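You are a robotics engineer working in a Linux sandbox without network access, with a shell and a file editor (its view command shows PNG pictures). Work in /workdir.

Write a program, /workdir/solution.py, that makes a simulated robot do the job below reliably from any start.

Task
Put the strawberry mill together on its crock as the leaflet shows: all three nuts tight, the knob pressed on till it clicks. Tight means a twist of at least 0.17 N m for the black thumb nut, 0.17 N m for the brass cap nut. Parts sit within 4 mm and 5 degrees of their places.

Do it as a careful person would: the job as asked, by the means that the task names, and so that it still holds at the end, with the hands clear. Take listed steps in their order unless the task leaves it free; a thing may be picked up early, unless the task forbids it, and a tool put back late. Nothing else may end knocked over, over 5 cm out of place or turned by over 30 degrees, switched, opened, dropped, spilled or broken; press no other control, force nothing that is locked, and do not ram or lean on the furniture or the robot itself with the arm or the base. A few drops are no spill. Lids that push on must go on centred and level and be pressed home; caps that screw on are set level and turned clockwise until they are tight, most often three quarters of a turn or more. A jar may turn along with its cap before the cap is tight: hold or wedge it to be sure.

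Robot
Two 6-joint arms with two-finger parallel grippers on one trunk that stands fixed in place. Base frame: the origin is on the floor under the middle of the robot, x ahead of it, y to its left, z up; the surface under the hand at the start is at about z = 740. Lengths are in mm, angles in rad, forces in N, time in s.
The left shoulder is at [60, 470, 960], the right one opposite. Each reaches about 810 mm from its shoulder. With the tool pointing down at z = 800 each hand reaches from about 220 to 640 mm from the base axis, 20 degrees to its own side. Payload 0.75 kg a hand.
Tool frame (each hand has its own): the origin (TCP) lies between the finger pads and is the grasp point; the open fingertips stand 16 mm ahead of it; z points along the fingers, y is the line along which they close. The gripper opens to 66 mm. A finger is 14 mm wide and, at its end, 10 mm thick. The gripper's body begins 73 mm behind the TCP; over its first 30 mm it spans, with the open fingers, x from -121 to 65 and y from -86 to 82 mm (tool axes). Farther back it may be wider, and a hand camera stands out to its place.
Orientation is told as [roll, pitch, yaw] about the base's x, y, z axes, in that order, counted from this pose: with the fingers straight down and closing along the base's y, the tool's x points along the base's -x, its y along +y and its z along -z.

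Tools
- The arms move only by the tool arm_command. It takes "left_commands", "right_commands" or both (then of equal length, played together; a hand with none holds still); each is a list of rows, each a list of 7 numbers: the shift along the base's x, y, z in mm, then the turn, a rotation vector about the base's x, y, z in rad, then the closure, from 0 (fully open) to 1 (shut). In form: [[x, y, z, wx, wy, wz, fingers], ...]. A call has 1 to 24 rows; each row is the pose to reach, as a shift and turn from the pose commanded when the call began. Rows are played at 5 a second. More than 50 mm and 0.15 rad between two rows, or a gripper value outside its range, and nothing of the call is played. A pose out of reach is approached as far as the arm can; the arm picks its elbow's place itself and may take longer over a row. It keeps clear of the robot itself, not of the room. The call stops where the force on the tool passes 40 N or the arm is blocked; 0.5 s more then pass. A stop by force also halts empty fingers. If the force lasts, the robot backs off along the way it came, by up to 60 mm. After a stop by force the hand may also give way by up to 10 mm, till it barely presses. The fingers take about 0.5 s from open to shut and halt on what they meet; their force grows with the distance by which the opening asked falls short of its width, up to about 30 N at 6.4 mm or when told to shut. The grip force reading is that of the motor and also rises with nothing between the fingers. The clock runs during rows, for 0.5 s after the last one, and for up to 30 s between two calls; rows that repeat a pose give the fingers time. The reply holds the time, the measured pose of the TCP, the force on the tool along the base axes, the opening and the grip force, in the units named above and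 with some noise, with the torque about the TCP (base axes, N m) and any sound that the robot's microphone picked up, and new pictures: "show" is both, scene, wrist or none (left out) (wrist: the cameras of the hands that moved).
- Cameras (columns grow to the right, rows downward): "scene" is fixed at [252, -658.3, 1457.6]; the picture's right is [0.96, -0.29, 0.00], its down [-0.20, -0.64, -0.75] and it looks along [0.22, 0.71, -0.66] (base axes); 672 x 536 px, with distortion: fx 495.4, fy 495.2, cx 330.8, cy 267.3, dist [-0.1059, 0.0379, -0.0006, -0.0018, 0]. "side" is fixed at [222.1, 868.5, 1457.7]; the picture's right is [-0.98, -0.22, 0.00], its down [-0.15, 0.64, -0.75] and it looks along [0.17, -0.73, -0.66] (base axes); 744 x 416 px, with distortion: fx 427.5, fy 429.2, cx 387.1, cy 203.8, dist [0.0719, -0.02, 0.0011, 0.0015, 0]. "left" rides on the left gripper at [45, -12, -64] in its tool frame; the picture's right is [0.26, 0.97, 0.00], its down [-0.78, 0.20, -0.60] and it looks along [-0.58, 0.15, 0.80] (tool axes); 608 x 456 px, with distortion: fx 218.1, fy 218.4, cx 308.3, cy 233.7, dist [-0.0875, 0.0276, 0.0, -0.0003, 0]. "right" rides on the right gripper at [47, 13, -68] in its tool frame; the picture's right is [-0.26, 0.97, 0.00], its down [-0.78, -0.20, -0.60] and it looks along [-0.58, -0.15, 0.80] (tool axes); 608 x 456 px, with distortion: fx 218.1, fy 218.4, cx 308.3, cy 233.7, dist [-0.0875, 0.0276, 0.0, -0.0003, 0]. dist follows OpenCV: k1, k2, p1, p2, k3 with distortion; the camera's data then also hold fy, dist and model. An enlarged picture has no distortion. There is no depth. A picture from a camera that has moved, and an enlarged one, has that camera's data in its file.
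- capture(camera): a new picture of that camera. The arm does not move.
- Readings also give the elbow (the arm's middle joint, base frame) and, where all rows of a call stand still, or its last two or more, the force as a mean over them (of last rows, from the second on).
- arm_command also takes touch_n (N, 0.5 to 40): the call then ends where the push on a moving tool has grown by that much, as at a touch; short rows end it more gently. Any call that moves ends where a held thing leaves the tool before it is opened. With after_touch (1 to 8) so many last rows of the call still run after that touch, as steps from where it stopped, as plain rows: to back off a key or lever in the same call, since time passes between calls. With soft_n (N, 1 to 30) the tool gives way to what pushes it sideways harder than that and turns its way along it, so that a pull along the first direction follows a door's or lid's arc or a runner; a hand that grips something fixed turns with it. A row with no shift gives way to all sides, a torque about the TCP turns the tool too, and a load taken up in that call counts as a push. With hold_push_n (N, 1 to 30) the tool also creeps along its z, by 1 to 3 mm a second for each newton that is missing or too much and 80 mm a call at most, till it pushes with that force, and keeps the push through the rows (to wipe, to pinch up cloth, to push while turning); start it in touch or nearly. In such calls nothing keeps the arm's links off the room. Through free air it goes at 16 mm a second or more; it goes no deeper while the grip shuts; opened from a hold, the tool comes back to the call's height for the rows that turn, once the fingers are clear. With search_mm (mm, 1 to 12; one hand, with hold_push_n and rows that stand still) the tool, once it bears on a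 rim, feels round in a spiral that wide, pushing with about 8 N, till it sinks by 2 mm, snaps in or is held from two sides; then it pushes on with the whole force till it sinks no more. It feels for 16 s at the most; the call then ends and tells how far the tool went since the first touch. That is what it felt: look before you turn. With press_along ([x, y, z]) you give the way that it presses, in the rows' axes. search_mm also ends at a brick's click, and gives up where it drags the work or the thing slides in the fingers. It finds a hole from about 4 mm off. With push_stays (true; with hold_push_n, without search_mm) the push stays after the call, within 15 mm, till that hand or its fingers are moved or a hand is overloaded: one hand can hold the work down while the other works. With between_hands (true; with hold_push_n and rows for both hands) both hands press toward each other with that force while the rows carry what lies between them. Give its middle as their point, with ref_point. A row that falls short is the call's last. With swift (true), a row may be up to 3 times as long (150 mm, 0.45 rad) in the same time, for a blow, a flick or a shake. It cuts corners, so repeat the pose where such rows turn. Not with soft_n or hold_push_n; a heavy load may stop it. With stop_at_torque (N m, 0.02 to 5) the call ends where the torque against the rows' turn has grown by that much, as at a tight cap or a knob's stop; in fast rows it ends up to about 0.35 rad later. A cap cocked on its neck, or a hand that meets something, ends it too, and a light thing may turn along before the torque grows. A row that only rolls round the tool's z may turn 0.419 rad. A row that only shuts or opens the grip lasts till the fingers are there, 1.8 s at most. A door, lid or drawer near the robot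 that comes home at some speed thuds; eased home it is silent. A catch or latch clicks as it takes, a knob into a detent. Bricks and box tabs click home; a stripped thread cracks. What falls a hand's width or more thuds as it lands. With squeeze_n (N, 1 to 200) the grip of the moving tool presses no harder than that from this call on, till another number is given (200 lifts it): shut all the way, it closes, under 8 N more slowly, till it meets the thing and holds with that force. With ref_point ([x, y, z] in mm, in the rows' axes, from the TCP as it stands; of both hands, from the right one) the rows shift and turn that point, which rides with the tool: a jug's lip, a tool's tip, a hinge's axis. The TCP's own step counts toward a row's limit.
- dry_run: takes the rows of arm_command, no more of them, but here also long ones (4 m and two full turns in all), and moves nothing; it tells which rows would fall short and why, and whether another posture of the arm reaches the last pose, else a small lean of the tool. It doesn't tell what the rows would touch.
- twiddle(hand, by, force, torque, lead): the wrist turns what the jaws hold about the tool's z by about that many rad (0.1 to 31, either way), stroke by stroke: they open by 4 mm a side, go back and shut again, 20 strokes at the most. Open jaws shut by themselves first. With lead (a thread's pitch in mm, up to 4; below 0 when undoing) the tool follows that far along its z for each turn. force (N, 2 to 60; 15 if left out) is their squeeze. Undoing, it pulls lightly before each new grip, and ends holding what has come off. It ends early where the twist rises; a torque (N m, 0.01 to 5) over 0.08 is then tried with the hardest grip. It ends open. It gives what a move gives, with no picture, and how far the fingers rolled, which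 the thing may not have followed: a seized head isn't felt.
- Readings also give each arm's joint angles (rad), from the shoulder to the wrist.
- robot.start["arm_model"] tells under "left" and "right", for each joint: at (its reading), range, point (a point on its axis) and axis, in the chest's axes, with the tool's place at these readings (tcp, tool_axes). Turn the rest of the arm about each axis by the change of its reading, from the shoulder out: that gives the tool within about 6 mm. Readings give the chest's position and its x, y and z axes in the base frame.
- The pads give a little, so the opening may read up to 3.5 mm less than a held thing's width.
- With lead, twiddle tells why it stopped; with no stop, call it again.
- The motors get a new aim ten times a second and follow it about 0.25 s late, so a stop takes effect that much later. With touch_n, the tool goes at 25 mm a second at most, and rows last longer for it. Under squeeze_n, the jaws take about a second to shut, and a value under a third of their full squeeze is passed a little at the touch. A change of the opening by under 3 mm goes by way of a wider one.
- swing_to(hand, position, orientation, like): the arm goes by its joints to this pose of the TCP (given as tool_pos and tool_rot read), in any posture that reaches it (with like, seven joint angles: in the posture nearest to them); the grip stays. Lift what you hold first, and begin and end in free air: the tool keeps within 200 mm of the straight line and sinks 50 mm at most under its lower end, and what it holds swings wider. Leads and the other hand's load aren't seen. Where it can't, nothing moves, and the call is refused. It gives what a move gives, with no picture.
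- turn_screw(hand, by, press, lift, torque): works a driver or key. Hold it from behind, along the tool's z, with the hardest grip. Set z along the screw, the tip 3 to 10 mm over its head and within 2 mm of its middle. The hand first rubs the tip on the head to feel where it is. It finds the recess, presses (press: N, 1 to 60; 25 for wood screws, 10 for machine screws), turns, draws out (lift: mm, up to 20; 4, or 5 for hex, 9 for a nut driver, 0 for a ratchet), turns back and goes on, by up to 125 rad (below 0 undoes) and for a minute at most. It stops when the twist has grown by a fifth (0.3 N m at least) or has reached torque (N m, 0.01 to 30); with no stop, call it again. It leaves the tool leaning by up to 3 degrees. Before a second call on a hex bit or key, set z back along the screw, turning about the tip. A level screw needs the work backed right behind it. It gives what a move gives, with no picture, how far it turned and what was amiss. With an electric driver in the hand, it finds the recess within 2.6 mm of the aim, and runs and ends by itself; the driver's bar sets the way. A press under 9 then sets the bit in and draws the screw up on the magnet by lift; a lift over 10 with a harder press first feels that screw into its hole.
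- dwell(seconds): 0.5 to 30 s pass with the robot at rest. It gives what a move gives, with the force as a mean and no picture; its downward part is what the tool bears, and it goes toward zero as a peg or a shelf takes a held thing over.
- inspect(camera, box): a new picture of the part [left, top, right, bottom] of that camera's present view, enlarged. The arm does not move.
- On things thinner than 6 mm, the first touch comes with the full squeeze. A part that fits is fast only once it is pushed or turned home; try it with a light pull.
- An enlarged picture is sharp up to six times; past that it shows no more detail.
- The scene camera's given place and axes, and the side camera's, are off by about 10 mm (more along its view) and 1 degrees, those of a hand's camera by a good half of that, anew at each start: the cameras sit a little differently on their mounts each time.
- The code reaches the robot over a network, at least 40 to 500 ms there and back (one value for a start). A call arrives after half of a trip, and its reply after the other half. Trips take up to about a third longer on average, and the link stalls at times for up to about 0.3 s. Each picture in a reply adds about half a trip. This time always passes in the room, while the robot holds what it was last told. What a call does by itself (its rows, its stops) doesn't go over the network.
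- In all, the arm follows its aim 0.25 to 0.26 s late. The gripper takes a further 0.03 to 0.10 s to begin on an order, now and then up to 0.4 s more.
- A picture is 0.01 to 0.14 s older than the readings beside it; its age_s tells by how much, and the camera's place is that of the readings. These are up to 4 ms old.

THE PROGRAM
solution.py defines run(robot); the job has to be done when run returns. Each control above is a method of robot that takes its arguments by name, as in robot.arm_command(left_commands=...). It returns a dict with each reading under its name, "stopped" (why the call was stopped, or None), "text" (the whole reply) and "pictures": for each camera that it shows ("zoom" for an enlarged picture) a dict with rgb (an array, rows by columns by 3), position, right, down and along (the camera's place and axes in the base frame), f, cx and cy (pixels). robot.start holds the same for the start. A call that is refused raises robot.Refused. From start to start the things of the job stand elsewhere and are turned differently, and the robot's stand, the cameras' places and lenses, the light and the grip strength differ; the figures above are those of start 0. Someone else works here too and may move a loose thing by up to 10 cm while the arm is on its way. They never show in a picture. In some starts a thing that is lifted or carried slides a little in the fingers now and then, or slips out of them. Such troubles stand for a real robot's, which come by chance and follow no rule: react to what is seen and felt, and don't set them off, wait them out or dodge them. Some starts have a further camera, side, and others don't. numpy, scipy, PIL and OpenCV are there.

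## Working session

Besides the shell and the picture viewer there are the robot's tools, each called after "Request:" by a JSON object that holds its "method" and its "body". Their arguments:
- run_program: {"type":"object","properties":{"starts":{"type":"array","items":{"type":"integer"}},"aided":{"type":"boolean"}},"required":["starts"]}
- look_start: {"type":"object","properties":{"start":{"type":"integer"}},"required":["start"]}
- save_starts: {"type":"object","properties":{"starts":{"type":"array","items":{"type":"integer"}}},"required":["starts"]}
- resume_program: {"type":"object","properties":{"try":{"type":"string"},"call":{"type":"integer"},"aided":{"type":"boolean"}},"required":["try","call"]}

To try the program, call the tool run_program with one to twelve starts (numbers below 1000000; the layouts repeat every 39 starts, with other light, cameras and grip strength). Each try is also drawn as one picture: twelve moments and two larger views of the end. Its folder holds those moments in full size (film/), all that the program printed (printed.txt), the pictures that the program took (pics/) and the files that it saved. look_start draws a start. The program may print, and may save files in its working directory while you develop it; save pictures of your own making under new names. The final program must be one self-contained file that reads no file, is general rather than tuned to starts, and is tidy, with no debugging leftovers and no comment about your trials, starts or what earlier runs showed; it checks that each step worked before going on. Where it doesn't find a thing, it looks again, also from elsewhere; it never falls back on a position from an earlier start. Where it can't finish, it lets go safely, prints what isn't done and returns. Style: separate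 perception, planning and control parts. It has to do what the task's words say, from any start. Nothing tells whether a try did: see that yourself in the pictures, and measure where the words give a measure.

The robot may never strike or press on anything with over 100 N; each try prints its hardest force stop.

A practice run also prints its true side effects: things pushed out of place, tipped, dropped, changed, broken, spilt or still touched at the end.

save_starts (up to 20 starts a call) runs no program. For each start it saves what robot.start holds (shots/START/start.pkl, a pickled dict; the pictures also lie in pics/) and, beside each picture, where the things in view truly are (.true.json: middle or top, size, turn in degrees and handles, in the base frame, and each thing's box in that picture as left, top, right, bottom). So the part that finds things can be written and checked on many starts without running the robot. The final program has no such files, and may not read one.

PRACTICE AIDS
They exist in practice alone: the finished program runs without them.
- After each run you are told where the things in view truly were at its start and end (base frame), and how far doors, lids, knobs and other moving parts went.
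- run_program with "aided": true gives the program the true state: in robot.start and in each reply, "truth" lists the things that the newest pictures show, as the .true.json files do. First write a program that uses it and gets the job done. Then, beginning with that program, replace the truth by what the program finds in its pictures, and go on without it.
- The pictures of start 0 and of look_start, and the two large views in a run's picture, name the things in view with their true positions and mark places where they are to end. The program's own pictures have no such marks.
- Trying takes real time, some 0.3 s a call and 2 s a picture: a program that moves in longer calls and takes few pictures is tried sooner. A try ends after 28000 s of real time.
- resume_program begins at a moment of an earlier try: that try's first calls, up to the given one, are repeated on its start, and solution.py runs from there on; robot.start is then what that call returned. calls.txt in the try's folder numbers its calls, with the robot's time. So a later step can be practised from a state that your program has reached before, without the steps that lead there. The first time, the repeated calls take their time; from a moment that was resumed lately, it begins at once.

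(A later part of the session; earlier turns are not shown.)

```bash
cd /workdir; cat src/60_skills.py src/70_scout.py
```

```text
# =============================================================================
# Skills: moving, looking and holding
# =============================================================================

GOOD_FIT, POOR_FIT = 0.45, 0.28


def levelled(name, frame):
    """The pose of a part with a slight tilt taken out, about the same middle."""
    if tilt_of(frame) > (5 if name in ('crank', 'bar', 'hopper') else 8) * DEG:
        return frame
    return turned_about(frame, carry(frame, SHAPES[name].middle), turn_between(frame[:3, 2], UP))


class Workshop:
    """The two arms in their world, and the skills that all steps share."""

    def __init__(self, robot):
        self.link = Link(robot)
        self.arms = [Arm(self.link, side) for side in ('left', 'right')]
        self.world = World()
        self.planner = Planner(self.world, self.arms)
        self.mill = ['crock']   # the parts that have been put together
        self.missing = {}       # parts that are not where they were, with the last place at which they were seen

    def other(self, arm):
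        return self.arms[arm is self.arms[0]]

    def travel(self, arm, goal):
        if arm.shoulder[1] * (goal[1, 3] - arm.shoulder[1] / 2) < 0:
            self.park(self.other(arm))
        waypoints = self.planner.route(arm, goal)
        if waypoints is None:
            raise Setback('there is no free way for the hand')
        for joints in waypoints:
            if not arm.follow([joints]):
                raise Setback('the hand met something on its way')

    def park(self, arm):
        outward = 0.1 * np.sign(arm.shoulder[1])
        rest = pose(arm.shoulder + 260 * heading(outward) + 50 * UP, pointing(outward, 0.1))
        if arm.joints[4] < 0:
            joints = arm.calibration.joints_for(rest)
            arm.follow([joints * (1, 1, 1, 0, 0, 0) - (0, 0, 0, 0, 0.4, 0)])
            arm.swing(joints)
        if norm(arm.tool[:3, 3] - rest[:3, 3]) > 40:
            self.travel(arm, rest)

    def sight(self, arm, bodies, doubt, blockers=(), picture=None):
        """Take a close picture of some bodies and find them in it."""
        if picture is None:
            points = np.vstack([carry(b.frame, b.shape.edges[::5, :3]) for b in bodies])
            if doubt.yaw > 1 and bodies[0].shape.period:
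                middle = bodies[0].middle if doubt.pivot is None else doubt.pivot
                points = np.vstack([(points - middle) @ about_z(k) + middle for k in range(6)])
            picture = arm.photograph(np.vstack([points + way for way in np.vstack([np.eye(3), -np.eye(3)]) * doubt.shift]))
        fit = locate(picture, bodies, fingers_at(arm.tool, arm.gap) + list(blockers), doubt)
        fit.picture = picture
        return fit

    def in_view(self, arm, *without):
        """What may hide something from an arm's camera, apart from its fingers."""
        held = [Body(SHAPES[arm.held], arm.load)] if arm.held else []
        return held + [self.world.things[name] for name in self.mill if name not in without and name in self.world.things]

    def lose(self, name):
        self.missing[name] = self.world.frame(name)[:3, 3]
        raise Setback(f'the {name} is not where it was')

    def look_at_mill(self, arm, doubt):
        """Bring the mill's pose up to date; give the move."""
        names = [name for name in self.mill if name in ('hopper', 'sieve', 'bar')] or ['crock']
        bodies, blockers = [self.world.things[name] for name in names], self.in_view(arm, *names)
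        fit = self.sight(arm, bodies, doubt, blockers)
        if fit.score < POOR_FIT + 0.05:
            fit = max(fit, self.sight(arm, bodies, Doubt(25, 8, 1.5 * DEG, 12 * DEG), blockers), key=lambda f: f.score)
        if fit.score < POOR_FIT:
            self.lose('crock')
        self.world.move(self.mill, fit.move)
        return fit.move

    def close_in(self, name, grasp, station):
        """Bring the open fingers round a part, steering by pictures."""
        arm = station.arm
        self.park(self.other(arm))
        arm.set_gap(station.opening)
        self.travel(arm, station.above)
        for doubt, back in ((Doubt(14, 7, 3 * DEG, 6 * DEG), 14), (Doubt(4, 3, 1.5 * DEG, 2 * DEG), 0)):
            if name == 'crock':
                self.look_at_mill(arm, doubt)
            else:
                fit = self.sight(arm, [self.world.things[name]], doubt, self.in_view(arm))
                if fit.score < (GOOD_FIT - 0.07 if back else POOR_FIT):
                    self.lose(name)
                self.world.put(name, levelled(name, fit.move @ self.world.frame(name)))
            goal = self.world.frame(name) @ grasp.tool @ pose((0, 0, -back))
            arm.settle(goal, within=1.5 if back else 0.8, height=3 if back else 1.0)
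            log('at', back, (difference(arm.tool, goal, goal[:3, 3]) * SIX).round(1))  #dev
        arm.set_gap(0)
        log('shut', arm.gap, grasp.width)  #dev
        if not -4.5 < arm.gap - grasp.width < 3:
            arm.set_gap(station.opening)
            arm.glide(station.above, step=15)
            self.lose(name)

    def pick(self, transfer):
        arm, name = transfer.arm, transfer.name
        self.close_in(name, transfer.grasp, transfer.pick)
        arm.held, arm.grip = name, inverse(arm.tool) @ self.world.things.pop(name).frame
        arm.glide(shifted(arm.tool, 25 * UP), step=15)
        self.check_grip(arm, Doubt(4, 3, 5 * DEG, 5 * DEG))

    def check_grip(self, arm, doubt):
        """See how the held part sits in the fingers."""
        tool, held = arm.tool, Body(SHAPES[arm.held], arm.load)
        fit = self.sight(arm, [held], doubt)
        if fit.score < 0.4:
            fit = max(fit, self.sight(arm, [held], Doubt(15, 10, 20 * DEG, 8 * DEG)), key=lambda f: f.score)
        if fit.score < POOR_FIT or arm.gap < 2:
            raise Setback(f'the {arm.held} is not in the fingers')
        arm.grip = inverse(arm.tool) @ fit.move @ tool @ arm.grip
        log('grip', arm.gap, arm.grip[:3, 3], (arm.load[:2, 2] / DEG).round(1))  #dev

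    def height(self, arm, seat):
        """How far the held part is above its seat."""
        return float((inverse(seat) @ arm.load)[2, 3])

    def hover(self, arm, seat, height, within):
        arm.settle(seat @ pose((0, 0, height)) @ inverse(arm.grip), arm.grip[:3, 3], within)
        log('hover', err(arm, seat))  #dev

    def lower(self, arm, seat, force=3.0, step=5.0, depth=6.0):
        """Lower the held part towards its seat till it rests on something; give its height."""
        pressing = False
        while True:
            before = self.height(arm, seat)
            goal = seat @ pose((0, 0, before - (1.5 if pressing else step))) @ inverse(arm.grip)
            arm.glide(goal, step=8, free=False, force=-force * UP if pressing else None)
            height = self.height(arm, seat)
            log('down', pressing, err(arm, seat), arm.reading('contact_force').round())  #dev
            if (pressing and before - height < 0.7) or height < -depth:
                return height
            pressing = before - height < step / 2

    def set_down(self, arm, goal, opening):
        self.travel(arm, shifted(goal, SET_DOWN_RISE * UP) @ inverse(arm.grip))
        self.check_grip(arm, Doubt(4, 3, 5 * DEG, 5 * DEG))
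        arm.glide(shifted(goal, 5 * UP) @ inverse(arm.grip), step=12)
        self.lower(arm, goal, 1.5)
        self.release(arm, opening, levelled(arm.held, arm.load))

    def release(self, arm, opening, frame):
        arm.ease()
        self.world.put(arm.held, frame)
        arm.held = None
        arm.set_gap(opening)
        arm.glide(shifted(arm.tool, 12 * UP) @ pose((0, 0, -20)), step=15)

    def shift(self, transfer):
        """Move a part to another place on the table."""
        log('shift', transfer.name, transfer.arm.side, transfer.cost, transfer.goal[:3, 3])  #dev
        self.pick(transfer)
        self.set_down(transfer.arm, transfer.goal, transfer.place.opening)

    def drag(self, plan):
        """Drag the crock, with what is on it, by one of its ears."""
        arm = plan.arm
        self.close_in('crock', plan.grasp, plan.pick)
        start, hold = self.world.frame('crock'), arm.tool
        way = difference(start, plan.goal, start[:3, 3]) * (1, 1, 0, 0, 0, 1)
        count = int(max(norm(way[:2]) / 20, abs(way[5]) / 0.1)) + 1
        for share in [*np.linspace(0, 1, count + 1)[1:], 1, 1]:
            joints = arm.calibration.joints_for(move_about(start[:3, 3], share * way) @ hold, arm.joints)
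            if joints is None or not arm.send([joints - arm.joints], free=False, step=10) or arm.gap < 35:
                break
            log('drag', share, (difference(arm.tool, move_about(start[:3, 3], share * way) @ hold, arm.tool[:3, 3]) * SIX).round(1), arm.gap)  #dev
        arm.ease()
        end = arm.tool @ inverse(hold) @ start
        self.world.move(self.mill, standing(*end[:2, 3], start[2, 3], yaw_of(end)) @ inverse(start))
        arm.set_gap(FULL_GAP)
        arm.glide(arm.tool @ pose((0, 0, -50)), step=20)
        self.look_at_mill(arm, Doubt(25, 5, 1.5 * DEG, 20 * DEG))


# =============================================================================
# Finding things
# =============================================================================

# Where a hand stops to survey the table: reach from its shoulder, turn towards the middle and lean, in degrees.
SURVEYS = (((300, 0, -10), (530, 15, 0), (530, 42, 0), (400, 45, -10), (300, 22, -10)),
           ((260, -20, -20), (500, -8, 10), (570, 25, 20), (560, 52, 20), (430, 62, -5), (380, 30, -15)))
# The things that the arms are calibrated on: their heights, and views as distance, lean, sway and roll.
CROCK_VIEWS = ((150, 10, 0, 0), (110, 25, 0, 70))
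TRAY_VIEWS = ((190, 0, 0, 0), (150, 30, 0, 0), (130, 15, 15, 80), (130, 15, -15, -80), (120, 15, 0, 150))
LANDMARKS = dict(crock=(TABLE, CROCK_VIEWS), hopper=(TABLE + TRAY_FLOOR, TRAY_VIEWS), bar=(TABLE + 16, TRAY_VIEWS))


class Scout(Workshop):
    """Calibrates the arms and keeps the world's picture true."""

    def __init__(self, robot):
        super().__init__(robot)
        self.pictures = []      # the latest survey
        self.calibrated = False

    def survey(self, stations):
        self.pictures = []
        for arm in self.arms:
            self.park(self.other(arm))
            arm.set_gap(FULL_GAP)
            for reach, inward, lean in stations:
                way = -np.sign(arm.shoulder[1]) * inward * DEG
                station = pose((*(arm.shoulder + reach * heading(way))[:2], TABLE + 270), pointing(way, lean * DEG))
                if self.planner.route(arm, station):
                    self.travel(arm, station)
                    self.pictures.append(arm.photograph())

    def top_view(self, pictures):
        for picture in pictures:
            arm = self.arms[picture.side == 'right']
            picture.frame, picture.free = arm.calibration.tool(picture.joints) @ arm.calibration.mount, arm.clear_view
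        return TopView(pictures)

    def usable(self, arm):
        """The survey's pictures that suit an arm: till both are calibrated, only its own."""
        return [p for p in self.pictures if self.calibrated or p.side == arm.side]

    def map_fixtures(self, pictures):
        view = self.top_view(pictures)
        self.world.table = view.table()
        if self.calibrated or 'leaflet' not in self.world.things:
            self.world.put('leaflet', view.leaflet(self.world.others('leaflet')))
        for name, frame in view.trays().items() if self.calibrated else ():
            self.world.put(name, frame)

    def view_from(self, arm, point, distance, lean=0, sway=0, roll=0):
        """Move a hand to where its camera sees a point; False if it can't."""
        tool = self.planner.viewpoint(arm, point, distance, lean * DEG, sway * DEG, roll * DEG)
        if tool is None or self.planner.route(arm, tool) is None:
            return False
        self.travel(arm, tool)
        return True

    def examine(self, arm, name, place):
        """Look closely at a place for a part.  If it is there, note its pose and give the fit."""
        world, shape = self.world, SHAPES[name]
        names = [n for n in self.mill if n in world.things] if name == 'crock' else []
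        rest = dict(crock=0, bar=8, crank=6).get(name, 0)
        height = world.support(place) + rest if self.calibrated else LANDMARKS[name][0]
        guess = pose((*(place - shape.middle)[:2], height))
        if not self.view_from(arm, carry(guess, shape.middle), 170 if name in LANDMARKS else 130, 10 * (name == 'crock')):
            return None
        doubt = Doubt(20, 10, dict(crank=40, bar=8, hopper=8).get(name, 3) * DEG, np.pi)
        if name in LANDMARKS:
            doubt = Doubt(35, 10, doubt.tilt, np.pi) if self.calibrated else Doubt(50, 20, 7 * DEG, np.pi)
        bodies = [Body(shape, guess)]
        if len(names) > 1:
            move = guess @ inverse(world.frame('crock'))
            bodies = [world.things[n].moved(move) for n in names if n in ('hopper', 'sieve', 'bar')]
        fit = self.sight(arm, bodies, doubt, [] if names else self.in_view(arm))
        fit.frame = fit.move @ guess
        taken = [b for n, b in world.things.items() if n not in (name, *names) and n in LOOKS or n == 'second nut' != name]
        if fit.score < GOOD_FIT - 0.08 * (name in LANDMARKS) or any(norm(b.middle - carry(fit.frame, shape.middle)) < 18 for b in taken):
            return None
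        frame = levelled(name, fit.frame)
        if names:
            old = world.frame('crock')
            yaw = yaw_of(old) + wrap(yaw_of(frame) - yaw_of(old), np.pi)
            world.move(names, standing(*frame[:2, 3], TABLE, yaw) @ inverse(old))
        else:
            world.put(name, frame)
        return fit

    def searches(self, name, arm):
        """Sets of pictures to search for a part, each with the number of places worth a closer look."""
        near = self.missing.get(name)
        if near is None:
            yield self.usable(arm), 1 if self.calibrated else 3
            near = self.missing.get(name)
        if near is not None:
            arm, pictures = arm or self.planner.nearest(near), []
            arm.set_gap(FULL_GAP)
            for along in (-70, 50):
                point = np.array([*near[:2], TABLE + 60 * (name == 'crock')]) + along * heading(bearing(near - arm.shoulder))
                if self.view_from(arm, point, 220):
                    pictures.append(arm.photograph())
            yield pictures, 2
        for stations in SURVEYS[::-1]:
            self.survey(stations)
            yield self.usable(arm), 4

    def find(self, name, arm=None, rounds=4):
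        """Search for a part: on the map, round its last place, then in new surveys.  Give the fit, or None."""
        world = self.world
        skipped = self.mill if name == 'crock' else [name]
        if name != 'crock':
            world.things.pop(name, None)
        look, lift = ('hopper', 60) if name == 'crock' and len(self.mill) > 1 else (name, 0)
        for pictures, count in itertools.islice(self.searches(name, arm), rounds):
            known = [body for other, body in world.things.items() if other not in skipped and 'tray' not in other]
            for place in self.top_view(pictures).candidates(look, known, world.table, lift)[:count] if pictures else ():
                fit = self.examine(arm or self.planner.nearest(place), name, place)
                if fit:
                    self.missing.pop(name, None)
                    return fit
                self.missing.setdefault(name, place)
        return None

    def calibrate(self):
        """Learn the arms' errors from views of the crock and of the large part on each arm's tray."""
        sightings, labels = [], {}
        for arm, own in zip(self.arms, ('hopper', 'bar')):
            pictures = self.usable(arm)
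            arm.clear_view = cv2.dilate(finger_mask(pictures), np.ones((15, 15), np.uint8)) == 0
            if not find_mount(arm.calibration, pictures, arm.gap):
                print(f'The {arm.side} camera does not show its fingers clearly.')
            self.map_fixtures(pictures)
            for name in ('crock', own):
                height, views = LANDMARKS[name]
                for distance, lean, sway, roll in views:
                    roll *= np.sign(arm.shoulder[1]) if name == 'crock' else 1
                    fit = None
                    if name in labels:
                        if not self.view_from(arm, self.world.things[name].middle, distance, lean, sway, roll):
                            continue
                        known = sum(s.calibration is arm.calibration for s in sightings) > 3
                        doubt = Doubt(20, 10, 3 * DEG, 4 * DEG) if known else Doubt(45, 20, 7 * DEG, 9 * DEG)
                        fit = self.sight(arm, [self.world.things[name]], doubt)
                        fit.frame = fit.move @ self.world.frame(name)
                        if fit.score < GOOD_FIT - 0.1:
                            self.missing[name], fit = self.world.frame(name)[:3, 3], None
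                    if fit is None:
                        fit = self.find(name, arm)
                        if fit is None:
                            raise Setback(f'the {name} is not to be found')
                        if name not in labels or norm(fit.frame[:2, 3] - places[labels[name]][:2, 3]) > 50:
                            labels[name] = (name, len(sightings))
                    sightings.append(Sighting(arm.calibration, labels[name], height, fit.frame, fit))
                    places = adjust(sightings)
                    for seen, label in labels.items():
                        self.world.put(seen, places[label])
            self.park(arm)
        self.calibrated = True
        log('misfits', [round(s.misfit) for s in sightings], labels)  #dev

    def explore(self, names):
        """Calibrate the arms and find the fixtures and the parts."""
        self.survey(SURVEYS[0])
        self.calibrate()
        self.map_fixtures(self.pictures)
        for name in names:
            self.find(name, rounds=3)
```

```bash
cd /workdir; cat src/80_assembly.py dev/harness.py dev/main.py dev/m.py
```

```text
# =============================================================================
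# The assembly
# =============================================================================

class Seat:
    """Where a part belongs, and how it gets there."""

    def __init__(self, base, offset, turns, rise, align, force, slack):
        self.base, self.offset = base, offset   # the part that it sits on, and its place on that part
        self.turns = turns                      # in how many turns it fits
        self.rise, self.align = rise, align     # the heights at which it arrives and at which it is lined up
        self.force, self.slack = force, slack   # the push that takes it home, and how high it may then stand


SEATS = {'hopper': Seat('crock', (0, 0, 60), 2, 60, 10, 3, 3.0),
         'sieve': Seat('hopper', (0, 0, 3), 24, 62, 8, 3, 3.0),
         'paddle': Seat('sieve', (0, 0, 3), 24, 62, 21, 3, 3.5),
         'bar': Seat('hopper', (0, 0, 48.6), 2, 36, 25, 8, 3.0),
         'nut': Seat('hopper', (STUD_X, 0, 54.6), 24, 45, 11, 3, 6.8),
         'second nut': Seat('hopper', (-STUD_X, 0, 54.6), 24, 45, 11, 3, 6.8),
         'crank': Seat('paddle', (0, 0, 52), 6, 28, 11, 2, 3.0),
         'cap': Seat('paddle', (0, 0, 60), 24, 42, 11, 3, 6.2),
         'knob': Seat('crank', (CRANK_ARM, 0, 8), 24, 62, 22, 3, 14.0)}
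SCREWS = ('nut', 'second nut', 'cap')
# Where to try next when a part does not go in: round the place that the pictures gave.
PECKS = [(0, 0)] * 2 + [1.3 * heading(a)[:2] for a in np.arange(5) * 144 * DEG]
ROLL_LIMIT = 2.8
TIGHT = 0.26            # the twist that is aimed at, in N m
LEAST_TWIST = 0.19      # what will do where the fingers slip before that
MOST_SETBACKS = 6       # for one part


class Assembly(Scout):
    """The leaflet's steps."""

    def __init__(self, robot):
        super().__init__(robot)
        self.done = []

    @property
    def undone(self):
        return [name for name in SEATS if name not in self.done]

    def seats(self, name):
        seat = SEATS[name]
        return [self.world.frame(seat.base) @ standing(*seat.offset, 2 * np.pi * k / seat.turns) for k in range(seat.turns)]

    def seat_for(self, name, frame):
        """Of the part's seats, the one that is turned most like a pose."""
        best = max(self.seats(name), key=lambda seat: seat[:3, 0] @ frame[:3, 0])
        return best @ standing(0, 0, 0, yaw_of(inverse(best) @ frame)) if SEATS[name].turns > 6 else best

    def arrange(self):
        """Drag the crock to where an upright hand reaches all its threads."""
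        for _ in range(4):
            plan = self.planner.workplace(self.undone, self.mill)
            if plan is None:
                return
            goal, in_the_way = plan
            way = np.linspace(self.world.frame('crock')[:3, 3], goal[:3, 3], 10)
            for name in in_the_way:
                transfer = self.planner.aside(name, self.planner.nearest(goal[:3, 3]), way)
                if transfer:
                    self.shift(transfer)
            hold = self.planner.drag(goal, self.mill)
            if hold is None:
                raise Setback('the crock cannot be taken by an ear')
            self.drag(hold)

    def fetch(self, name):
        """Bring a part over its seat; give the last transfer."""
        seat = SEATS[name]
        for _ in range(4):
            seats = self.seats(name)
            transfer = self.planner.next_leg(name, seats, seat.rise, name in UPRIGHT)
            if transfer is None:
                break
            if any(transfer.goal is goal for goal in seats):
                log('fetch', name, transfer.arm.side, transfer.cost, transfer.grasp.lean / DEG, transfer.pick.opening, transfer.place.opening)  #dev
                self.pick(transfer)
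                self.travel(transfer.arm, shifted(transfer.goal, seat.rise * UP) @ inverse(transfer.arm.grip))
                return transfer
            self.shift(transfer)
        raise Setback(f'no hand can bring the {name} to the mill')

    def sight_point(self, arm, body, point, doubt, blockers):
        """Where a point of a body truly is, from two pictures taken with the hand rolled round."""
        information, push = np.diag(np.array([8, 8, 1.5]) ** -2.0), np.zeros(3)
        for roll in (-0.3, ROLL_LIMIT):
            arm.roll_to(roll)
            fit = self.sight(arm, [body], doubt, [Body(SHAPES[arm.held], arm.load), *blockers])
            if fit.score > 0.35:
                found = carry(fit.move, point)
                ray = unit(found - fit.picture.eye)
                across = (np.eye(3) - np.outer(ray, ray)) / 0.25 ** 2
                information, push = information + across, push + across @ (found - point)
        if not push.any():
            raise Setback(f'the place for the {arm.held} is not to be seen')
        log('sighted', np.linalg.solve(information, push))  #dev
        return point + np.linalg.solve(information, push)

    def look_at_paddle(self, arm):
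        """See how the paddle is turned, and where its shaft stands."""
        fit = self.sight(arm, [self.world.things['paddle']], Doubt(4, 2, 0.4 * DEG, 12 * DEG), self.in_view(arm, 'paddle'))
        if fit.score > POOR_FIT:
            self.world.move(['paddle'], fit.move)

    def line_up(self, arm, name):
        """Hold a part just over its seat; give the seat."""
        seat = SEATS[name]
        self.check_grip(arm, Doubt(4, 3, 5 * DEG, 5 * DEG))
        self.look_at_mill(arm, Doubt(10, 5, 1 * DEG, 3 * DEG))
        goal = self.seat_for(name, arm.load)
        if name in UPRIGHT:
            self.hover(arm, goal, seat.rise, 2)
            if name == 'knob':
                tip = carry(goal, (0, 0, 18))
                tip = self.sight_point(arm, self.world.things['crank'], tip, Doubt(5, 2, 1 * DEG, 6 * DEG), [self.world.things['cap']]) - tip
            else:
                peg = Body(SHAPES['thread' if name == 'cap' else 'stud'], goal)
                tip = self.sight_point(arm, peg, peg.middle, Doubt(5, 1), []) - peg.middle
            goal = standing(*(goal[:3, 3] + tip), yaw_of(arm.load))
            self.check_grip(arm, Doubt(3, 2, 2 * DEG, 2 * DEG))
            self.hover(arm, goal, seat.align + 1, 1)
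            self.check_grip(arm, Doubt(3, 2, 2 * DEG, 2 * DEG))
            return goal
        if name == 'crank':
            self.look_at_paddle(arm)
        self.hover(arm, self.seat_for(name, arm.load), seat.align + (8 if name == 'crank' else 4), 1)
        self.check_grip(arm, Doubt(3, 2, 2 * DEG, 2 * DEG))
        if name == 'crank':
            self.look_at_paddle(arm)
        else:
            self.look_at_mill(arm, Doubt(4, 3, 1 * DEG, 2 * DEG))
        return self.seat_for(name, arm.load)

    def catches(self, arm, goal, height):
        """Give a nut its first turn; True if it has taken the thread."""
        arm.roll_to(-ROLL_LIMIT, stop_at_torque=0.22)
        now = self.height(arm, goal)
        log('first turn', height, now, err(arm, goal))  #dev
        return now > 1 and (now < SEATS[arm.held].slack or 0.6 < height - now < 2)

    def put_on(self, name):
        """Fetch a part and set it in its place; give the arm.  A nut or the knob stays in the fingers."""
        seat, transfer = SEATS[name], self.fetch(name)
        arm = transfer.arm
        for peck in PECKS:
            goal = self.line_up(arm, name)
            aim = shifted(goal, (*peck, 0))
            self.hover(arm, aim, seat.align, 0.3 if name in (*SCREWS, 'crank') else 0.5)
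            height = self.lower(arm, aim, seat.force, 4.0)
            log('lowered', name, height)  #dev
            if self.catches(arm, goal, height) if name in SCREWS else height < seat.slack:
                break
            arm.ease()
            arm.glide(shifted(arm.tool, (seat.rise - self.height(arm, goal)) * UP), step=12)
        else:
            raise Setback(f'the {name} does not go in')
        self.mill.append(name)
        if name in UPRIGHT:
            self.world.put(name, arm.load)
            self.goal = goal
        else:
            self.release(arm, transfer.place.opening, goal)
            self.check_seated(arm, name)
        return arm

    def check_seated(self, arm, name):
        """Look whether a part sits as it should on the mill; if it doesn't, it counts as loose again."""
        world = self.world
        arm.set_gap(FULL_GAP) if name in ('hopper', 'bar', 'crank') else None
        self.view_from(arm, carry(world.frame('crock'), (0, 0, 110)), 95, 5)
        self.mill.remove(name)
        goal = world.frame(name)
        base = [n for n in self.mill if n == 'hopper'] or ['crock']
        around = self.sight(arm, [world.things[n] for n in base], Doubt(8, 5, 1 * DEG, 5 * DEG), self.in_view(arm, *base) + [world.things[name]])
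        if around.score > POOR_FIT:
            world.move(self.mill + [name], around.move)
        goal = world.frame(name)
        fit = self.sight(arm, [world.things[name]], Doubt(6, 6, 5 * DEG, (30 if name in ('paddle', 'crank') else 4) * DEG), self.in_view(arm), around.picture)
        off = inverse(goal) @ fit.move @ goal
        log('seated', name, around.score, fit.score, off[:3, 3], tilt_of(off) / DEG, yaw_of(off) / DEG, truths([name]))  #dev
        if fit.score < POOR_FIT:
            self.lose(name)
        if norm(off[:2, 3]) > 3.8 or abs(off[2, 3]) > 4.5 or tilt_of(off) > (10 if name == 'crank' else 4) * DEG:
            world.put(name, goal @ off)
            raise Setback(f'the {name} does not sit right')
        self.mill.append(name)
        if name == 'hopper':
            world.put(name, goal @ standing(*off[:2, 3], 0, yaw_of(off)))
        elif name in ('paddle', 'crank'):
            world.put(name, goal @ standing(0, 0, 0, yaw_of(off)))

    def over(self, arm, name, height):
        """The upright tool pose with the fingertips this high over a nut's foot."""
        return pose(self.world.frame(name)[:3, 3] + (height + TIP) * UP, turn_between(arm.tool[:3, 2], -UP) @ arm.tool[:3, :3])

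    def let_go_of_nut(self, arm, name):
        arm.ease()
        arm.held = None
        arm.set_gap(39)
        arm.glide(self.over(arm, name, 8))

    def take_nut(self, arm, name, roll):
        """Roll the open hand to an angle and shut it on a nut that is on its thread."""
        arm.roll_to(roll)
        fit = self.sight(arm, [self.world.things[name]], Doubt(6, 3, 1 * DEG))
        if fit.score < GOOD_FIT - 0.1:
            raise Setback(f'the {name} is not on its thread')
        self.world.put(name, levelled(name, fit.move @ self.world.frame(name)))
        log('nut at', (self.world.frame(name)[:3, 3] - self.seats(name)[0][:3, 3]).round(1), [t[1:] for t in truths([name.split()[-1]]) if t[4][1] > 800])  #dev
        arm.settle(self.over(arm, name, 6), within=1, height=1.5)
        arm.set_gap(0)
        if arm.gap < 18:
            raise Setback(f'the fingers missed the {name}')
        arm.follow([arm.joints], force=-3 * UP, free=False, step=8)

    def stroke(self, arm, end):
        """Turn a nut clockwise, as far as a roll angle; True if it got tight."""
        while arm.joints[5] > end + 0.1:
            ran_free = arm.roll_to(end, stop_at_torque=0.22)
            log('stroke', ran_free, arm.joints[5], arm.twist, arm.reading('ft_torque')[2])  #dev
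            if ran_free and arm.twist < 0.12:
                return False
            twists = []
            while arm.joints[5] > end - 0.15 and len(twists) < 12 and (len(twists) < 3 or twists[-1] > 0.1):
                arm.send([-0.03 * np.eye(6)[5]], free=False)
                twists.append(arm.twist)
                log('nudge', arm.joints[5], arm.twist, arm.reading('ft_torque')[2])  #dev
                if len(twists) > 1 and min(twists[-2:]) > TIGHT:
                    return True
            if len(twists) == 12 and np.median(twists[-6:]) > LEAST_TWIST:
                return True
        return False

    def screw_down(self, arm, name, low=-ROLL_LIMIT, high=ROLL_LIMIT):
        """Turn a nut stroke by stroke till it is tight.  The hand starts and ends open round it."""
        for _ in range(int(70 / (high - low))):
            self.take_nut(arm, name, high)
            tight = self.stroke(arm, low)
            self.let_go_of_nut(arm, name)
            if tight:
                return
        raise Setback(f'the {name} does not get tight')

    def look_at_crank(self, arm):
        """See which way the crank points."""
        world = self.world
        shaft = world.frame('cap')[:3, 3]
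        crank = Body(SHAPES['crank'], standing(*shaft[:2], self.seats('crank')[0][2, 3], yaw_of(world.frame('crank'))))
        fit = self.sight(arm, [crank], Doubt(3, 2, 3 * DEG, np.pi, crank.frame[:3, 3]), [world.things['cap']])
        if fit.score < POOR_FIT:
            return None
        turned = wrap(yaw_of(fit.move @ crank.frame) - yaw_of(world.frame('crank')))
        for name in ('paddle', 'crank'):
            world.put(name, world.frame(name) @ standing(0, 0, 0, turned))
        log('crank', fit.score, yaw_of(world.frame('crank')) / DEG, truths(['crank', 'cap']))  #dev
        return turned

    def point_crank(self, arm, yaw, follows):
        """Turn the cap clockwise till the crank, which goes along once the cap is down, points a certain way."""
        for _ in range(14):
            for roll in (ROLL_LIMIT, 0.5):
                arm.roll_to(roll)
                turned = self.look_at_crank(arm)
                if turned is not None:
                    break
            else:
                raise Setback('the crank is not to be seen')
            follows = follows or abs(turned) > 25 * DEG
            need = (yaw_of(self.world.frame('crank')) - yaw) % (2 * np.pi)
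            if follows and abs(wrap(need)) < 7 * DEG:
                return
            self.take_nut(arm, 'cap', ROLL_LIMIT)
            arm.roll_to(max(arm.joints[5] - (need if follows else 2 * np.pi), -ROLL_LIMIT), stop_at_torque=0.22)
            self.let_go_of_nut(arm, 'cap')
        raise Setback('the crank does not turn along with its cap')

    def hold_crank(self, arm):
        """Take the crank's end from the side.  Give the pose from which the hand came."""
        crank = self.world.things['crank']
        far = shifted(crank.frame @ CRANK_HOLD.tool @ pose((0, 0, -100)), 40 * UP)
        joints = arm.calibration.joints_for(far)
        if joints is None:
            raise Setback('the other hand cannot reach the crank')
        arm.set_gap(50)
        arm.swing(arm.joints * (1, 1, 1, 0, 0, 1) - (0, 0, 0, 0, 0.4, 0))
        arm.follow([joints])
        for back, up, doubt in ((60, 22, Doubt(16, 10, 3 * DEG, 6 * DEG)), (25, 6, Doubt(5, 3, 1 * DEG, 3 * DEG))):
            arm.settle(shifted(crank.frame @ CRANK_HOLD.tool @ pose((0, 0, -back)), up * UP), within=2, height=2)
            fit = self.sight(arm, [crank], doubt, self.in_view(arm, 'crank') + fingers_at(self.other(arm).tool, self.other(arm).gap))
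            if fit.score > POOR_FIT:
                crank = crank.moved(fit.move)
        arm.settle(crank.frame @ CRANK_HOLD.tool, within=2, height=1.5)
        arm.set_gap(0)
        log('holding', arm.gap)  #dev
        if abs(arm.gap - CRANK_HOLD.width) > 4:
            raise Setback('the other hand missed the crank')

    def leave_crank(self, arm):
        arm.ease()
        arm.set_gap(50)
        arm.glide(shifted(arm.tool @ pose((0, 0, -100)), 40 * UP), step=20)
        self.park(arm)

    def tighten_cap(self, arm):
        """Screw the cap down while the other hand holds the crank; then turn the crank over the bar."""
        holder = self.other(arm)
        yaw = self.planner.crank_turn(holder, self.world.frame('crank'))
        self.point_crank(arm, yaw, False)
        facing = wrap(arm.joints[5] + yaw - bearing(arm.tool[:3, 0]))
        middle = np.clip(facing, -ROLL_LIMIT, ROLL_LIMIT)
        arm.roll_to(middle)
        self.hold_crank(holder)
        self.screw_down(arm, 'cap', max(facing - 1.75, -ROLL_LIMIT), min(facing + 1.75, ROLL_LIMIT))
        arm.roll_to(middle)
        self.leave_crank(holder)
        bar = self.world.frame('bar')
        self.point_crank(arm, yaw_of(bar) + np.pi * (bar[:3, 0] @ (arm.shoulder - bar[:3, 3]) < 0), True)

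    def press_knob(self, arm):
        """Push the knob down its pin till it clicks."""
        goal, clicks = self.goal, self.link.clicks
        for force in (6, 10, 14, 18, 22, 26, 30):
            arm.glide(goal @ pose((0, 0, self.height(arm, goal))) @ inverse(arm.grip), force=-force * UP, free=False, step=8)
            log('push', force, err(arm, goal), arm.reading('contact_force').round(), truths(['knob', 'crank']))  #dev
            if self.link.clicks > clicks:
                break
        self.release(arm, 40, goal)
        if self.link.clicks == clicks:
            raise Setback('the knob did not click')

    def fit(self, name):
        """One step of the leaflet."""
        for lost in sorted(self.missing, key=lambda n: n != 'crock'):
            if not self.find(lost, rounds=4 if lost in ('crock', name) else 1) and lost in ('crock', name):
                raise Setback(f'the {lost} is not to be found')
        if name not in self.world.things and not self.find(name):
            raise Setback(f'the {name} is not to be found')
        crock = self.world.frame('crock')
        if not self.done or self.planner.awkwardness(crock[:2, 3], yaw_of(crock), [name]) > 3.5:
            self.arrange()
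            snapshot(self, 'towed_' + name[:3])  #dev
        arm = self.put_on(name)
        snapshot(self, 'on_' + name[:3])  #dev
        if name in SCREWS:
            self.let_go_of_nut(arm, name)
            if name == 'cap':
                self.tighten_cap(arm)
            else:
                self.screw_down(arm, name)
            arm.glide(shifted(arm.tool, 35 * UP), step=15)
        elif name == 'knob':
            self.press_knob(arm)
        self.done.append(name)

    def build(self):
        self.explore(('sieve', 'paddle', 'knob', 'cap', 'nut', 'second nut', 'crank'))
        snapshot(self, 'map')  #dev
        self.proceed()

    def proceed(self):
        while self.undone:
            name = self.undone[0]
            try:
                self.fit(name)
                snapshot(self, name[:3])  #dev
            except Setback as setback:
                log('SETBACK', name, setback)  #dev
                self.setbacks = getattr(self, 'setbacks', 0) + 1
                if self.setbacks > 2 or name in self.mill or any(arm.held for arm in self.arms):
                    raise
        for arm in self.arms:
            self.park(arm)


import pickle, traceback, os, sys, time
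np.set_printoptions(linewidth=200,suppress=True,precision=2)
NAMES={'stoneware crock':'crock','mill hopper':'hopper','sieve disc':'sieve','mill paddle':'paddle','red bridge bar':'bar','mill crank':'crank','black thumb nut':'nut','brass cap nut':'cap','red crank knob':'knob','yellow hopper tray':'left tray','yellow crank tray':'right tray','mill leaflet':'leaflet'}
SIX=np.array([1,1,1,57.3,57.3,57.3])
def true_frame(t):
    F=standing(t['centre'][0],t['centre'][1],t['foot_top_z'][0],t['yaw']*DEG)
    if 'tray' in t['name']: return F@standing(0,0,0,np.pi/2)
    if 'leaflet' in t['name']: return F@standing(0,0,0,np.pi/2)@pose([-96,0,0])
    return F@pose([-26.7,0,0]) if t['name']=='mill crank' else F
LOG=open('log.txt','w')
def log(*a): print(f'[{REC.count()}]',*[(round(x,2) if isinstance(x,float) else x) for x in a],file=LOG,flush=True)
class Recorder:
    def __init__(s,robot,offset=0):
        s._r=robot; s.start=robot.start; s.Refused=robot.Refused; s.log=[('start',{},s._strip(robot.start))]; s.offset=offset; s.truth=robot.start.get('truth',[])
    def count(s): return s.offset+len(s.log)-1
    def _strip(s,r):
        r=dict(r); r['pictures']={k:{a:b for a,b in p.items() if a!='rgb'} for k,p in r.get('pictures',{}).items()}
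        return r
    def __getattr__(s,name):
        def f(**k):
            r=getattr(s._r,name)(**k); s.log.append((name,k,s._strip(r)))
            if r.get('truth'): s.truth=r['truth']
            if r.get('stopped'): log('STOPPED',name,r['stopped'])
            for l in r['text'].split('\n'):
                if 'sound' in l or 'heard' in l or 'click' in l or 'thud' in l: log('SOUND',l)
            return r
        return f
    def save(s): pickle.dump(s.log,open('rec.pkl','wb'))
def overlay(pic,bodies=(),blockers=(),text=''):
    im=(255*(pic.rgb[:,:,::-1]/255.)**0.75).astype(np.uint8)
    if len(bodies):
        P=visible_edges(pic,bodies,blockers,300)[:,:3]
        for u,v in np.round(pic.project(P)).astype(int): im[min(v,im.shape[0]-1),max(u-1,0):u+1]=(0,255,0)
    cv2.putText(im,text,(3,14),0,.5,(0,0,0),3); cv2.putText(im,text,(3,14),0,.5,(255,255,255),1)
    return im
def shape_name(shape):
    return next((n for n,s in SHAPES.items() if s is shape),None) or ('finger',next(k for k,s in FINGERS.items() if s is shape))
_locate=locate
def locate(picture,bodies,blockers,doubt,**k):
    t=time.process_time(); fit=_locate(picture,bodies,blockers,doubt); names='+'.join(shape_name(b.shape) for b in bodies)
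    d=difference(np.eye(4),fit.move,bodies[0].middle)*SIX
    log('locate',names,fit.score,fit.count,d.round(1),time.process_time()-t)
    tag=f'fit{REC.count():04d}_{names}'
    while os.path.exists(tag+'.jpg'): tag+='_'
    cv2.imwrite(tag+'.jpg',overlay(picture,[b.moved(fit.move) for b in bodies],blockers,f'{REC.count()} {names} {fit.score:.2f} {fit.count}'),[1,92])
    pickle.dump(dict(pic={k:v for k,v in vars(picture).items() if k not in('_tones','rgb')},png=cv2.imencode('.png',picture.rgb)[1].tobytes(),bodies=[(shape_name(b.shape),b.frame) for b in bodies],blockers=[(shape_name(b.shape),b.frame) for b in blockers],doubt=vars(doubt),move=fit.move,score=fit.score),open(tag+'.pkl','wb'))
    return fit
def snapshot(job,tag):
    plain=lambda o,skip:{k:v for k,v in vars(o).items() if k not in skip}
    pickle.dump(dict(call=REC.count(),start=FIRST,readings={k:v for k,v in job.link.readings.items() if k!='pictures'},
        job=plain(job,('link','arms','world','planner','pictures')),
        world=plain(job.world,('things',)),things={n:b.frame for n,b in job.world.things.items()},
        arms=[(plain(a,('link','chain','calibration','lens','friction')),plain(a.calibration,('chain',))) for a in job.arms],friction=[vars(a.friction) for a in job.arms]),open(f'ck_{tag}.pkl','wb'))
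    log('checkpoint',tag,'t',job.link.readings.get('time'),'cpu',round(time.process_time()))
def begin(robot,cls,resume=None):
    global REC,FIRST
    if resume is None:
        REC=Recorder(robot); FIRST={k:v for k,v in robot.start.items() if k!='pictures'}; FIRST['pictures']={k:{**p,'rgb':np.zeros_like(p['rgb'][:,:,:1])} for k,p in robot.start['pictures'].items() if k in('left','right')}
        return cls(REC)
    ck=pickle.load(open(f'/workdir/runs/{resume[0]}/ck_{resume[1]}.pkl','rb')); FIRST=ck['start']
    REC=Recorder(robot,ck['call']); now=robot.start; REC.start=FIRST; job=cls(REC)
    job.link.readings.update(ck['readings']); job.link.readings.update(now)
    vars(job).update(ck['job']); vars(job.world).update(ck['world'])
    for n,F in ck['things'].items(): job.world.put(n,F)
    for a,(d,c) in zip(job.arms,ck['arms']): vars(a).update(d); vars(a.calibration).update(c); a.take_readings()
    for a,f in zip(job.arms,ck.get('friction',())): vars(a.friction).update(f)
    return job
def truths(name=None):
    return [(NAMES[t['name']],t['centre'],t.get('yaw'),t.get('tilt'),t.get('foot_top_z')) for t in REC.truth if t['name'] in NAMES and (name is None or NAMES[t['name']] in name)]
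def side_shot(camera='scene',point=None,half=60):
    """a zoomed picture from a fixed camera, for the developer's eyes"""
    d=json.load(open(f'/workdir/start0/pics/000_{camera}.json')); d['rgb']=np.zeros((9,9,3)); px=Picture(d).project(np.array(point,float))
    r=REC.inspect(camera=camera,box=[int(px[0]-half),int(px[1]-half*.75),int(px[0]+half),int(px[1]+half*.75)])
    cv2.imwrite(f'fit{REC.count():04d}_{camera}.jpg',overlay(Picture(r['pictures']['zoom']),text=str(REC.count())))
def err(A,seat):
    F=A.tool@A.grip; return (difference(seat,F,seat[:3,3])*SIX).round(1)
MOVES=open('moves.txt','w'); _follow=Arm.follow
def follow(self,waypoints,**k):
    q=self.joints; l=self.friction.lead.copy(); r=_follow(self,waypoints,**k); f=lambda v:' '.join(f'{x*1000:6.1f}' for x in v)
    print(REC.count(),self.side[0],'F' if k.get('free',True) else 'c',len(waypoints),'want',f(waypoints[-1]-q),'| miss',f(self.joints-waypoints[-1]),'| lead',f(self.friction.lead),'| band',f(self.friction.band),file=MOVES,flush=True); return r
Arm.follow=follow
import json
def run(robot):
    try: main(robot)
    except Exception: print(REC.count(),traceback.format_exc().strip().split('\n')[-1][:200]); log(traceback.format_exc())
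    finally: REC.save()
def main(robot):
    job=begin(robot,Assembly); job.build(); print('done',job.done,job.link.readings['time'])
#!/usr/bin/env python
# m.py run [first call] [last call] [cols] [scale]: montage of the fit overlays
import sys,glob,cv2,numpy as np,re
run=glob.glob('/workdir/runs/'+sys.argv[1]+'*')[0]; a=sys.argv[2:]+[None]*4
lo,hi,cols,sc=int(a[0] or 0),int(a[1] or 9999),int(a[2] or 4),float(a[3] or .75)
ims=[cv2.resize(cv2.imread(f),None,fx=sc,fy=sc,interpolation=cv2.INTER_AREA) for f in sorted(glob.glob(run+'/fit*.jpg')) if lo<=int(re.search(r'fit(\d+)',f)[1])<=hi]
h=int(456*sc);w=int(608*sc);cols=min(cols,len(ims))
W=np.zeros((h*((len(ims)+cols-1)//cols),w*cols,3),np.uint8)
for k,i in enumerate(ims):
    f=min(1,h/i.shape[0],w/i.shape[1]); i=cv2.resize(i,(int(i.shape[1]*f),int(i.shape[0]*f)),interpolation=cv2.INTER_AREA)
    W[(k//cols)*h:(k//cols)*h+i.shape[0],(k%cols)*w:(k%cols)*w+i.shape[1]]=i
cv2.imwrite('/workdir/view/a.png',W); print(len(ims),W.shape)
```

```bash
cd /workdir; grep -n "checkpoint" runs/032_start14/log.txt runs/032_start3/log.txt runs/032_start0/log.txt; awk '/checkpoint pad/{f=1} f' runs/032_start14/log.txt | head -48 | cut -c1-170
```

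```text
runs/032_start14/log.txt:33:[75] checkpoint map t 193.1 cpu 45
runs/032_start14/log.txt:52:[101] checkpoint towed_hop t 231.1 cpu 47
runs/032_start14/log.txt:79:[153] checkpoint on_hop t 304.9 cpu 51
runs/032_start14/log.txt:80:[153] checkpoint hop t 304.9 cpu 51
runs/032_start14/log.txt:118:[213] checkpoint on_sie t 399.4 cpu 61
runs/032_start14/log.txt:119:[213] checkpoint sie t 399.4 cpu 61
runs/032_start14/log.txt:149:[252] checkpoint on_pad t 454.6 cpu 70
runs/032_start14/log.txt:150:[252] checkpoint pad t 454.6 cpu 70
runs/032_start3/log.txt:38:[114] checkpoint map t 257.2 cpu 62
runs/032_start3/log.txt:60:[142] checkpoint towed_hop t 301.2 cpu 64
runs/032_start3/log.txt:85:[187] checkpoint on_hop t 360.3 cpu 67
runs/032_start3/log.txt:86:[187] checkpoint hop t 360.3 cpu 67
runs/032_start3/log.txt:112:[224] checkpoint on_sie t 409.3 cpu 71
runs/032_start3/log.txt:113:[224] checkpoint sie t 409.3 cpu 71
runs/032_start3/log.txt:158:[282] checkpoint on_pad t 483.6 cpu 85
runs/032_start3/log.txt:159:[282] checkpoint pad t 483.6 cpu 85
runs/032_start3/log.txt:244:[387] checkpoint on_bar t 608.6 cpu 95
runs/032_start3/log.txt:245:[387] checkpoint bar t 608.6 cpu 95
runs/032_start0/log.txt:33:[75] checkpoint map t 202.2 cpu 45
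runs/032_start0/log.txt:54:[102] checkpoint towed_hop t 247.7 cpu 47
runs/032_start0/log.txt:80:[143] checkpoint on_hop t 305.8 cpu 50
runs/032_start0/log.txt:81:[143] checkpoint hop t 305.8 cpu 50
[252] checkpoint pad t 454.6 cpu 70
[252] fetch bar right 0.15 0.0 48 48
[255] locate bar 0.77 400 [-0.4 -0.3 -0.1 -1.1 -0.3  0.1] 0.21
[256] at 14 [-0.9 -0.4 -0.8  0.1  0.5 -0. ]
[257] locate bar 0.74 400 [ 0.  -0.2 -0.2 -0.7 -0.4  0. ] 0.14
[260] at 0 [ 0.1 -0.1 -0.1  0.1 -0.  -0. ]
[261] shut 25.5 26
[263] locate bar 0.72 400 [-0.5  1.1  0.3 -1.4 -0.5  0. ] 0.31
[263] grip 25.5 [ 2.78 -0.26 13.09] [-0.8  1.4]
[267] locate bar 0.72 400 [ 1.6  0.2 -0.2 -0.   0.8 -0.1] 0.35
[267] grip 25.5 [ 0.51 -0.28 13.09] [ 0.3 -0.2]
[268] locate hopper+sieve 0.44 227 [-0.5  0.6 -0.4 -0.5 -0.6  0.3] 0.3
[269] hover [-0.6  0.3 28.9  0.1  0.   0.3]
[270] locate bar 0.69 400 [-1.   0.5 -0.2  0.1  0.1 -0. ] 0.17
[270] grip 25.5 [ 0.8  -0.18 12.84] [-0.7  0.3]
[271] locate hopper+sieve 0.41 237 [-0.  -0.4  0.1 -0.1 -0.2 -0.1] 0.25
[278] hover [-0.5  0.3 26.2  0.1 -0.2 -0.1]
[279] down False [-0.4  0.3 22.5 -0.1 -0.1 -0.1] [-3. -3.  1.]
[280] down False [-0.6  0.1 18.8 -0.1 -0.  -0.1] [-0.  0.  2.]
[281] down False [-0.7  0.1 15.2 -0.1  0.1 -0.1] [0. 1. 3.]
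[282] down False [ 0.2  0.8 15.   0.1 -0.1 -0.1] [0. 1. 8.]
[283] down True [ 0.3 -0.1 14.8  0.  -0.1 -0.1] [ 5.  5. 14.]
[283] lowered bar 14.78
[286] locate bar 0.72 400 [ 0.6  0.2 -0.1  0.2  0.4  0. ] 0.31
[286] grip 25.5 [ 0.13 -0.21 13.01] [-0.5  0.5]
[287] locate hopper+sieve 0.45 232 [ 0.3 -0.  -0.   0.  -0.   0.1] 0.28
[289] hover [-0.8 -0.1 29.4 -0.   0.3 -0.1]
[290] locate bar 0.7 400 [-0.1  0.7  0.2  0.   0.1 -0. ] 0.19
[290] grip 25.5 [ 0.11 -0.18 12.98] [-0.7  0.5]
[291] locate hopper+sieve 0.38 246 [-0.1  0.1  0.1 -0.  -0.1 -0. ] 0.28
[294] hover [-0.6 -0.  23.7 -0.3 -0.  -0.2]
[295] down False [ 0.2  0.6 20.8  0.1 -0.4 -0. ] [1. 1. 4.]
[296] down False [-0.4  0.2 16.9 -0.2 -0.1  0.1] [-3. -4.  0.]
[297] down False [ 0.9  1.1 14.9  0.2 -0.4  0.1] [4. 3. 6.]
[298] down False [ 1.2  1.2 14.8  0.3 -0.6  0.1] [2. 2. 8.]
[299] down True [-0.  -0.1 14.6  0.  -0.  -0. ] [-1. -1. 11.]
[299] lowered bar 14.64
[302] locate bar 0.71 400 [-0.8  1.   0.   0.1  0.6  0.1] 0.41
[302] grip 25.5 [ 0.77 -0.18 12.97] [-0.3  0.9]
[303] locate hopper+sieve 0.45 237 [-0.   0.1 -0.1  0.1  0.   0.1] 0.32
[304] hover [ 0.3  0.1 29.1  0.3 -0.  -0. ]
[305] locate bar 0.71 400 [0.4 0.2 0.1 0.1 0.3 0. ] 0.21
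[305] grip 25.5 [-0.14 -0.14 12.81] [-0.8  0.1]
[306] locate hopper+sieve 0.41 232 [-0.1 -0.1  0.1 -0.   0.1  0. ] 0.27
[311] hover [-0.6 -0.1 24.  -0.2 -0.1  0. ]
[312] down False [ 0.2  1.  21.3  0.1 -0.4  0.4] [1. 1. 2.]
[313] down False [-0.7  1.1 18.1  0.1 -0.1  0.3] [-0. -0.  2.]
[314] down False [-0.2  1.9 15.3  0.3 -0.1  0.2] [2. 2. 5.]
```

```bash
cd /workdir; ls runs/032_start14/ | grep -v pkl | sed -n 1,200p | tr '\n' ' ' | cut -c1-1500; python dev/m.py 032_start14 268 291 3 0.9
```

```text
calls.txt film.png fit0027_crock.jpg fit0029_crock.jpg fit0031_hopper.jpg fit0033_hopper.jpg fit0035_hopper.jpg fit0038_hopper.jpg fit0041_hopper.jpg fit0044_crock.jpg fit0046_crock.jpg fit0048_bar.jpg fit0050_bar.jpg fit0052_bar.jpg fit0055_bar.jpg fit0058_bar.jpg fit0062_sieve.jpg fit0064_paddle.jpg fit0066_knob.jpg fit0068_cap.jpg fit0070_nut.jpg fit0073_nut.jpg fit0075_crank.jpg fit0078_crock.jpg fit0080_crock.jpg fit0101_crock.jpg fit0105_hopper.jpg fit0108_hopper.jpg fit0119_hopper.jpg fit0122_hopper.jpg fit0123_crock.jpg fit0124_crock.jpg fit0133_hopper.jpg fit0134_crock.jpg fit0153_crock.jpg fit0153_hopper.jpg fit0156_sieve.jpg fit0158_sieve.jpg fit0162_sieve.jpg fit0165_sieve.jpg fit0179_sieve.jpg fit0181_sieve.jpg fit0188_sieve.jpg fit0191_sieve.jpg fit0192_hopper.jpg fit0195_sieve.jpg fit0196_hopper.jpg fit0213_hopper.jpg fit0213_sieve.jpg fit0216_paddle.jpg fit0218_paddle.jpg fit0222_paddle.jpg fit0226_paddle.jpg fit0227_paddle.jpg fit0228_hopper+sieve.jpg fit0229_hopper+sieve.jpg fit0231_paddle.jpg fit0232_hopper+sieve.jpg fit0252_hopper.jpg fit0252_paddle.jpg fit0255_bar.jpg fit0257_bar.jpg fit0263_bar.jpg fit0267_bar.jpg fit0268_hopper+sieve.jpg fit0270_bar.jpg fit0271_hopper+sieve.jpg fit0286_bar.jpg fit0287_hopper+sieve.jpg fit0290_bar.jpg fit0291_hopper+sieve.jpg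 fit0302_bar.jpg fit0303_hopper+sieve.jpg fit0305_bar.jpg fit0306_hopper+sieve.jpg fit0319_bar.jpg fit0320_hopper+sieve.jpg fit0323_bar.jpg fit0324_hopper+sieve.jpg fit0340_bar.jpg fit0341_hopper+sie
7 (1230, 1641, 3)
```

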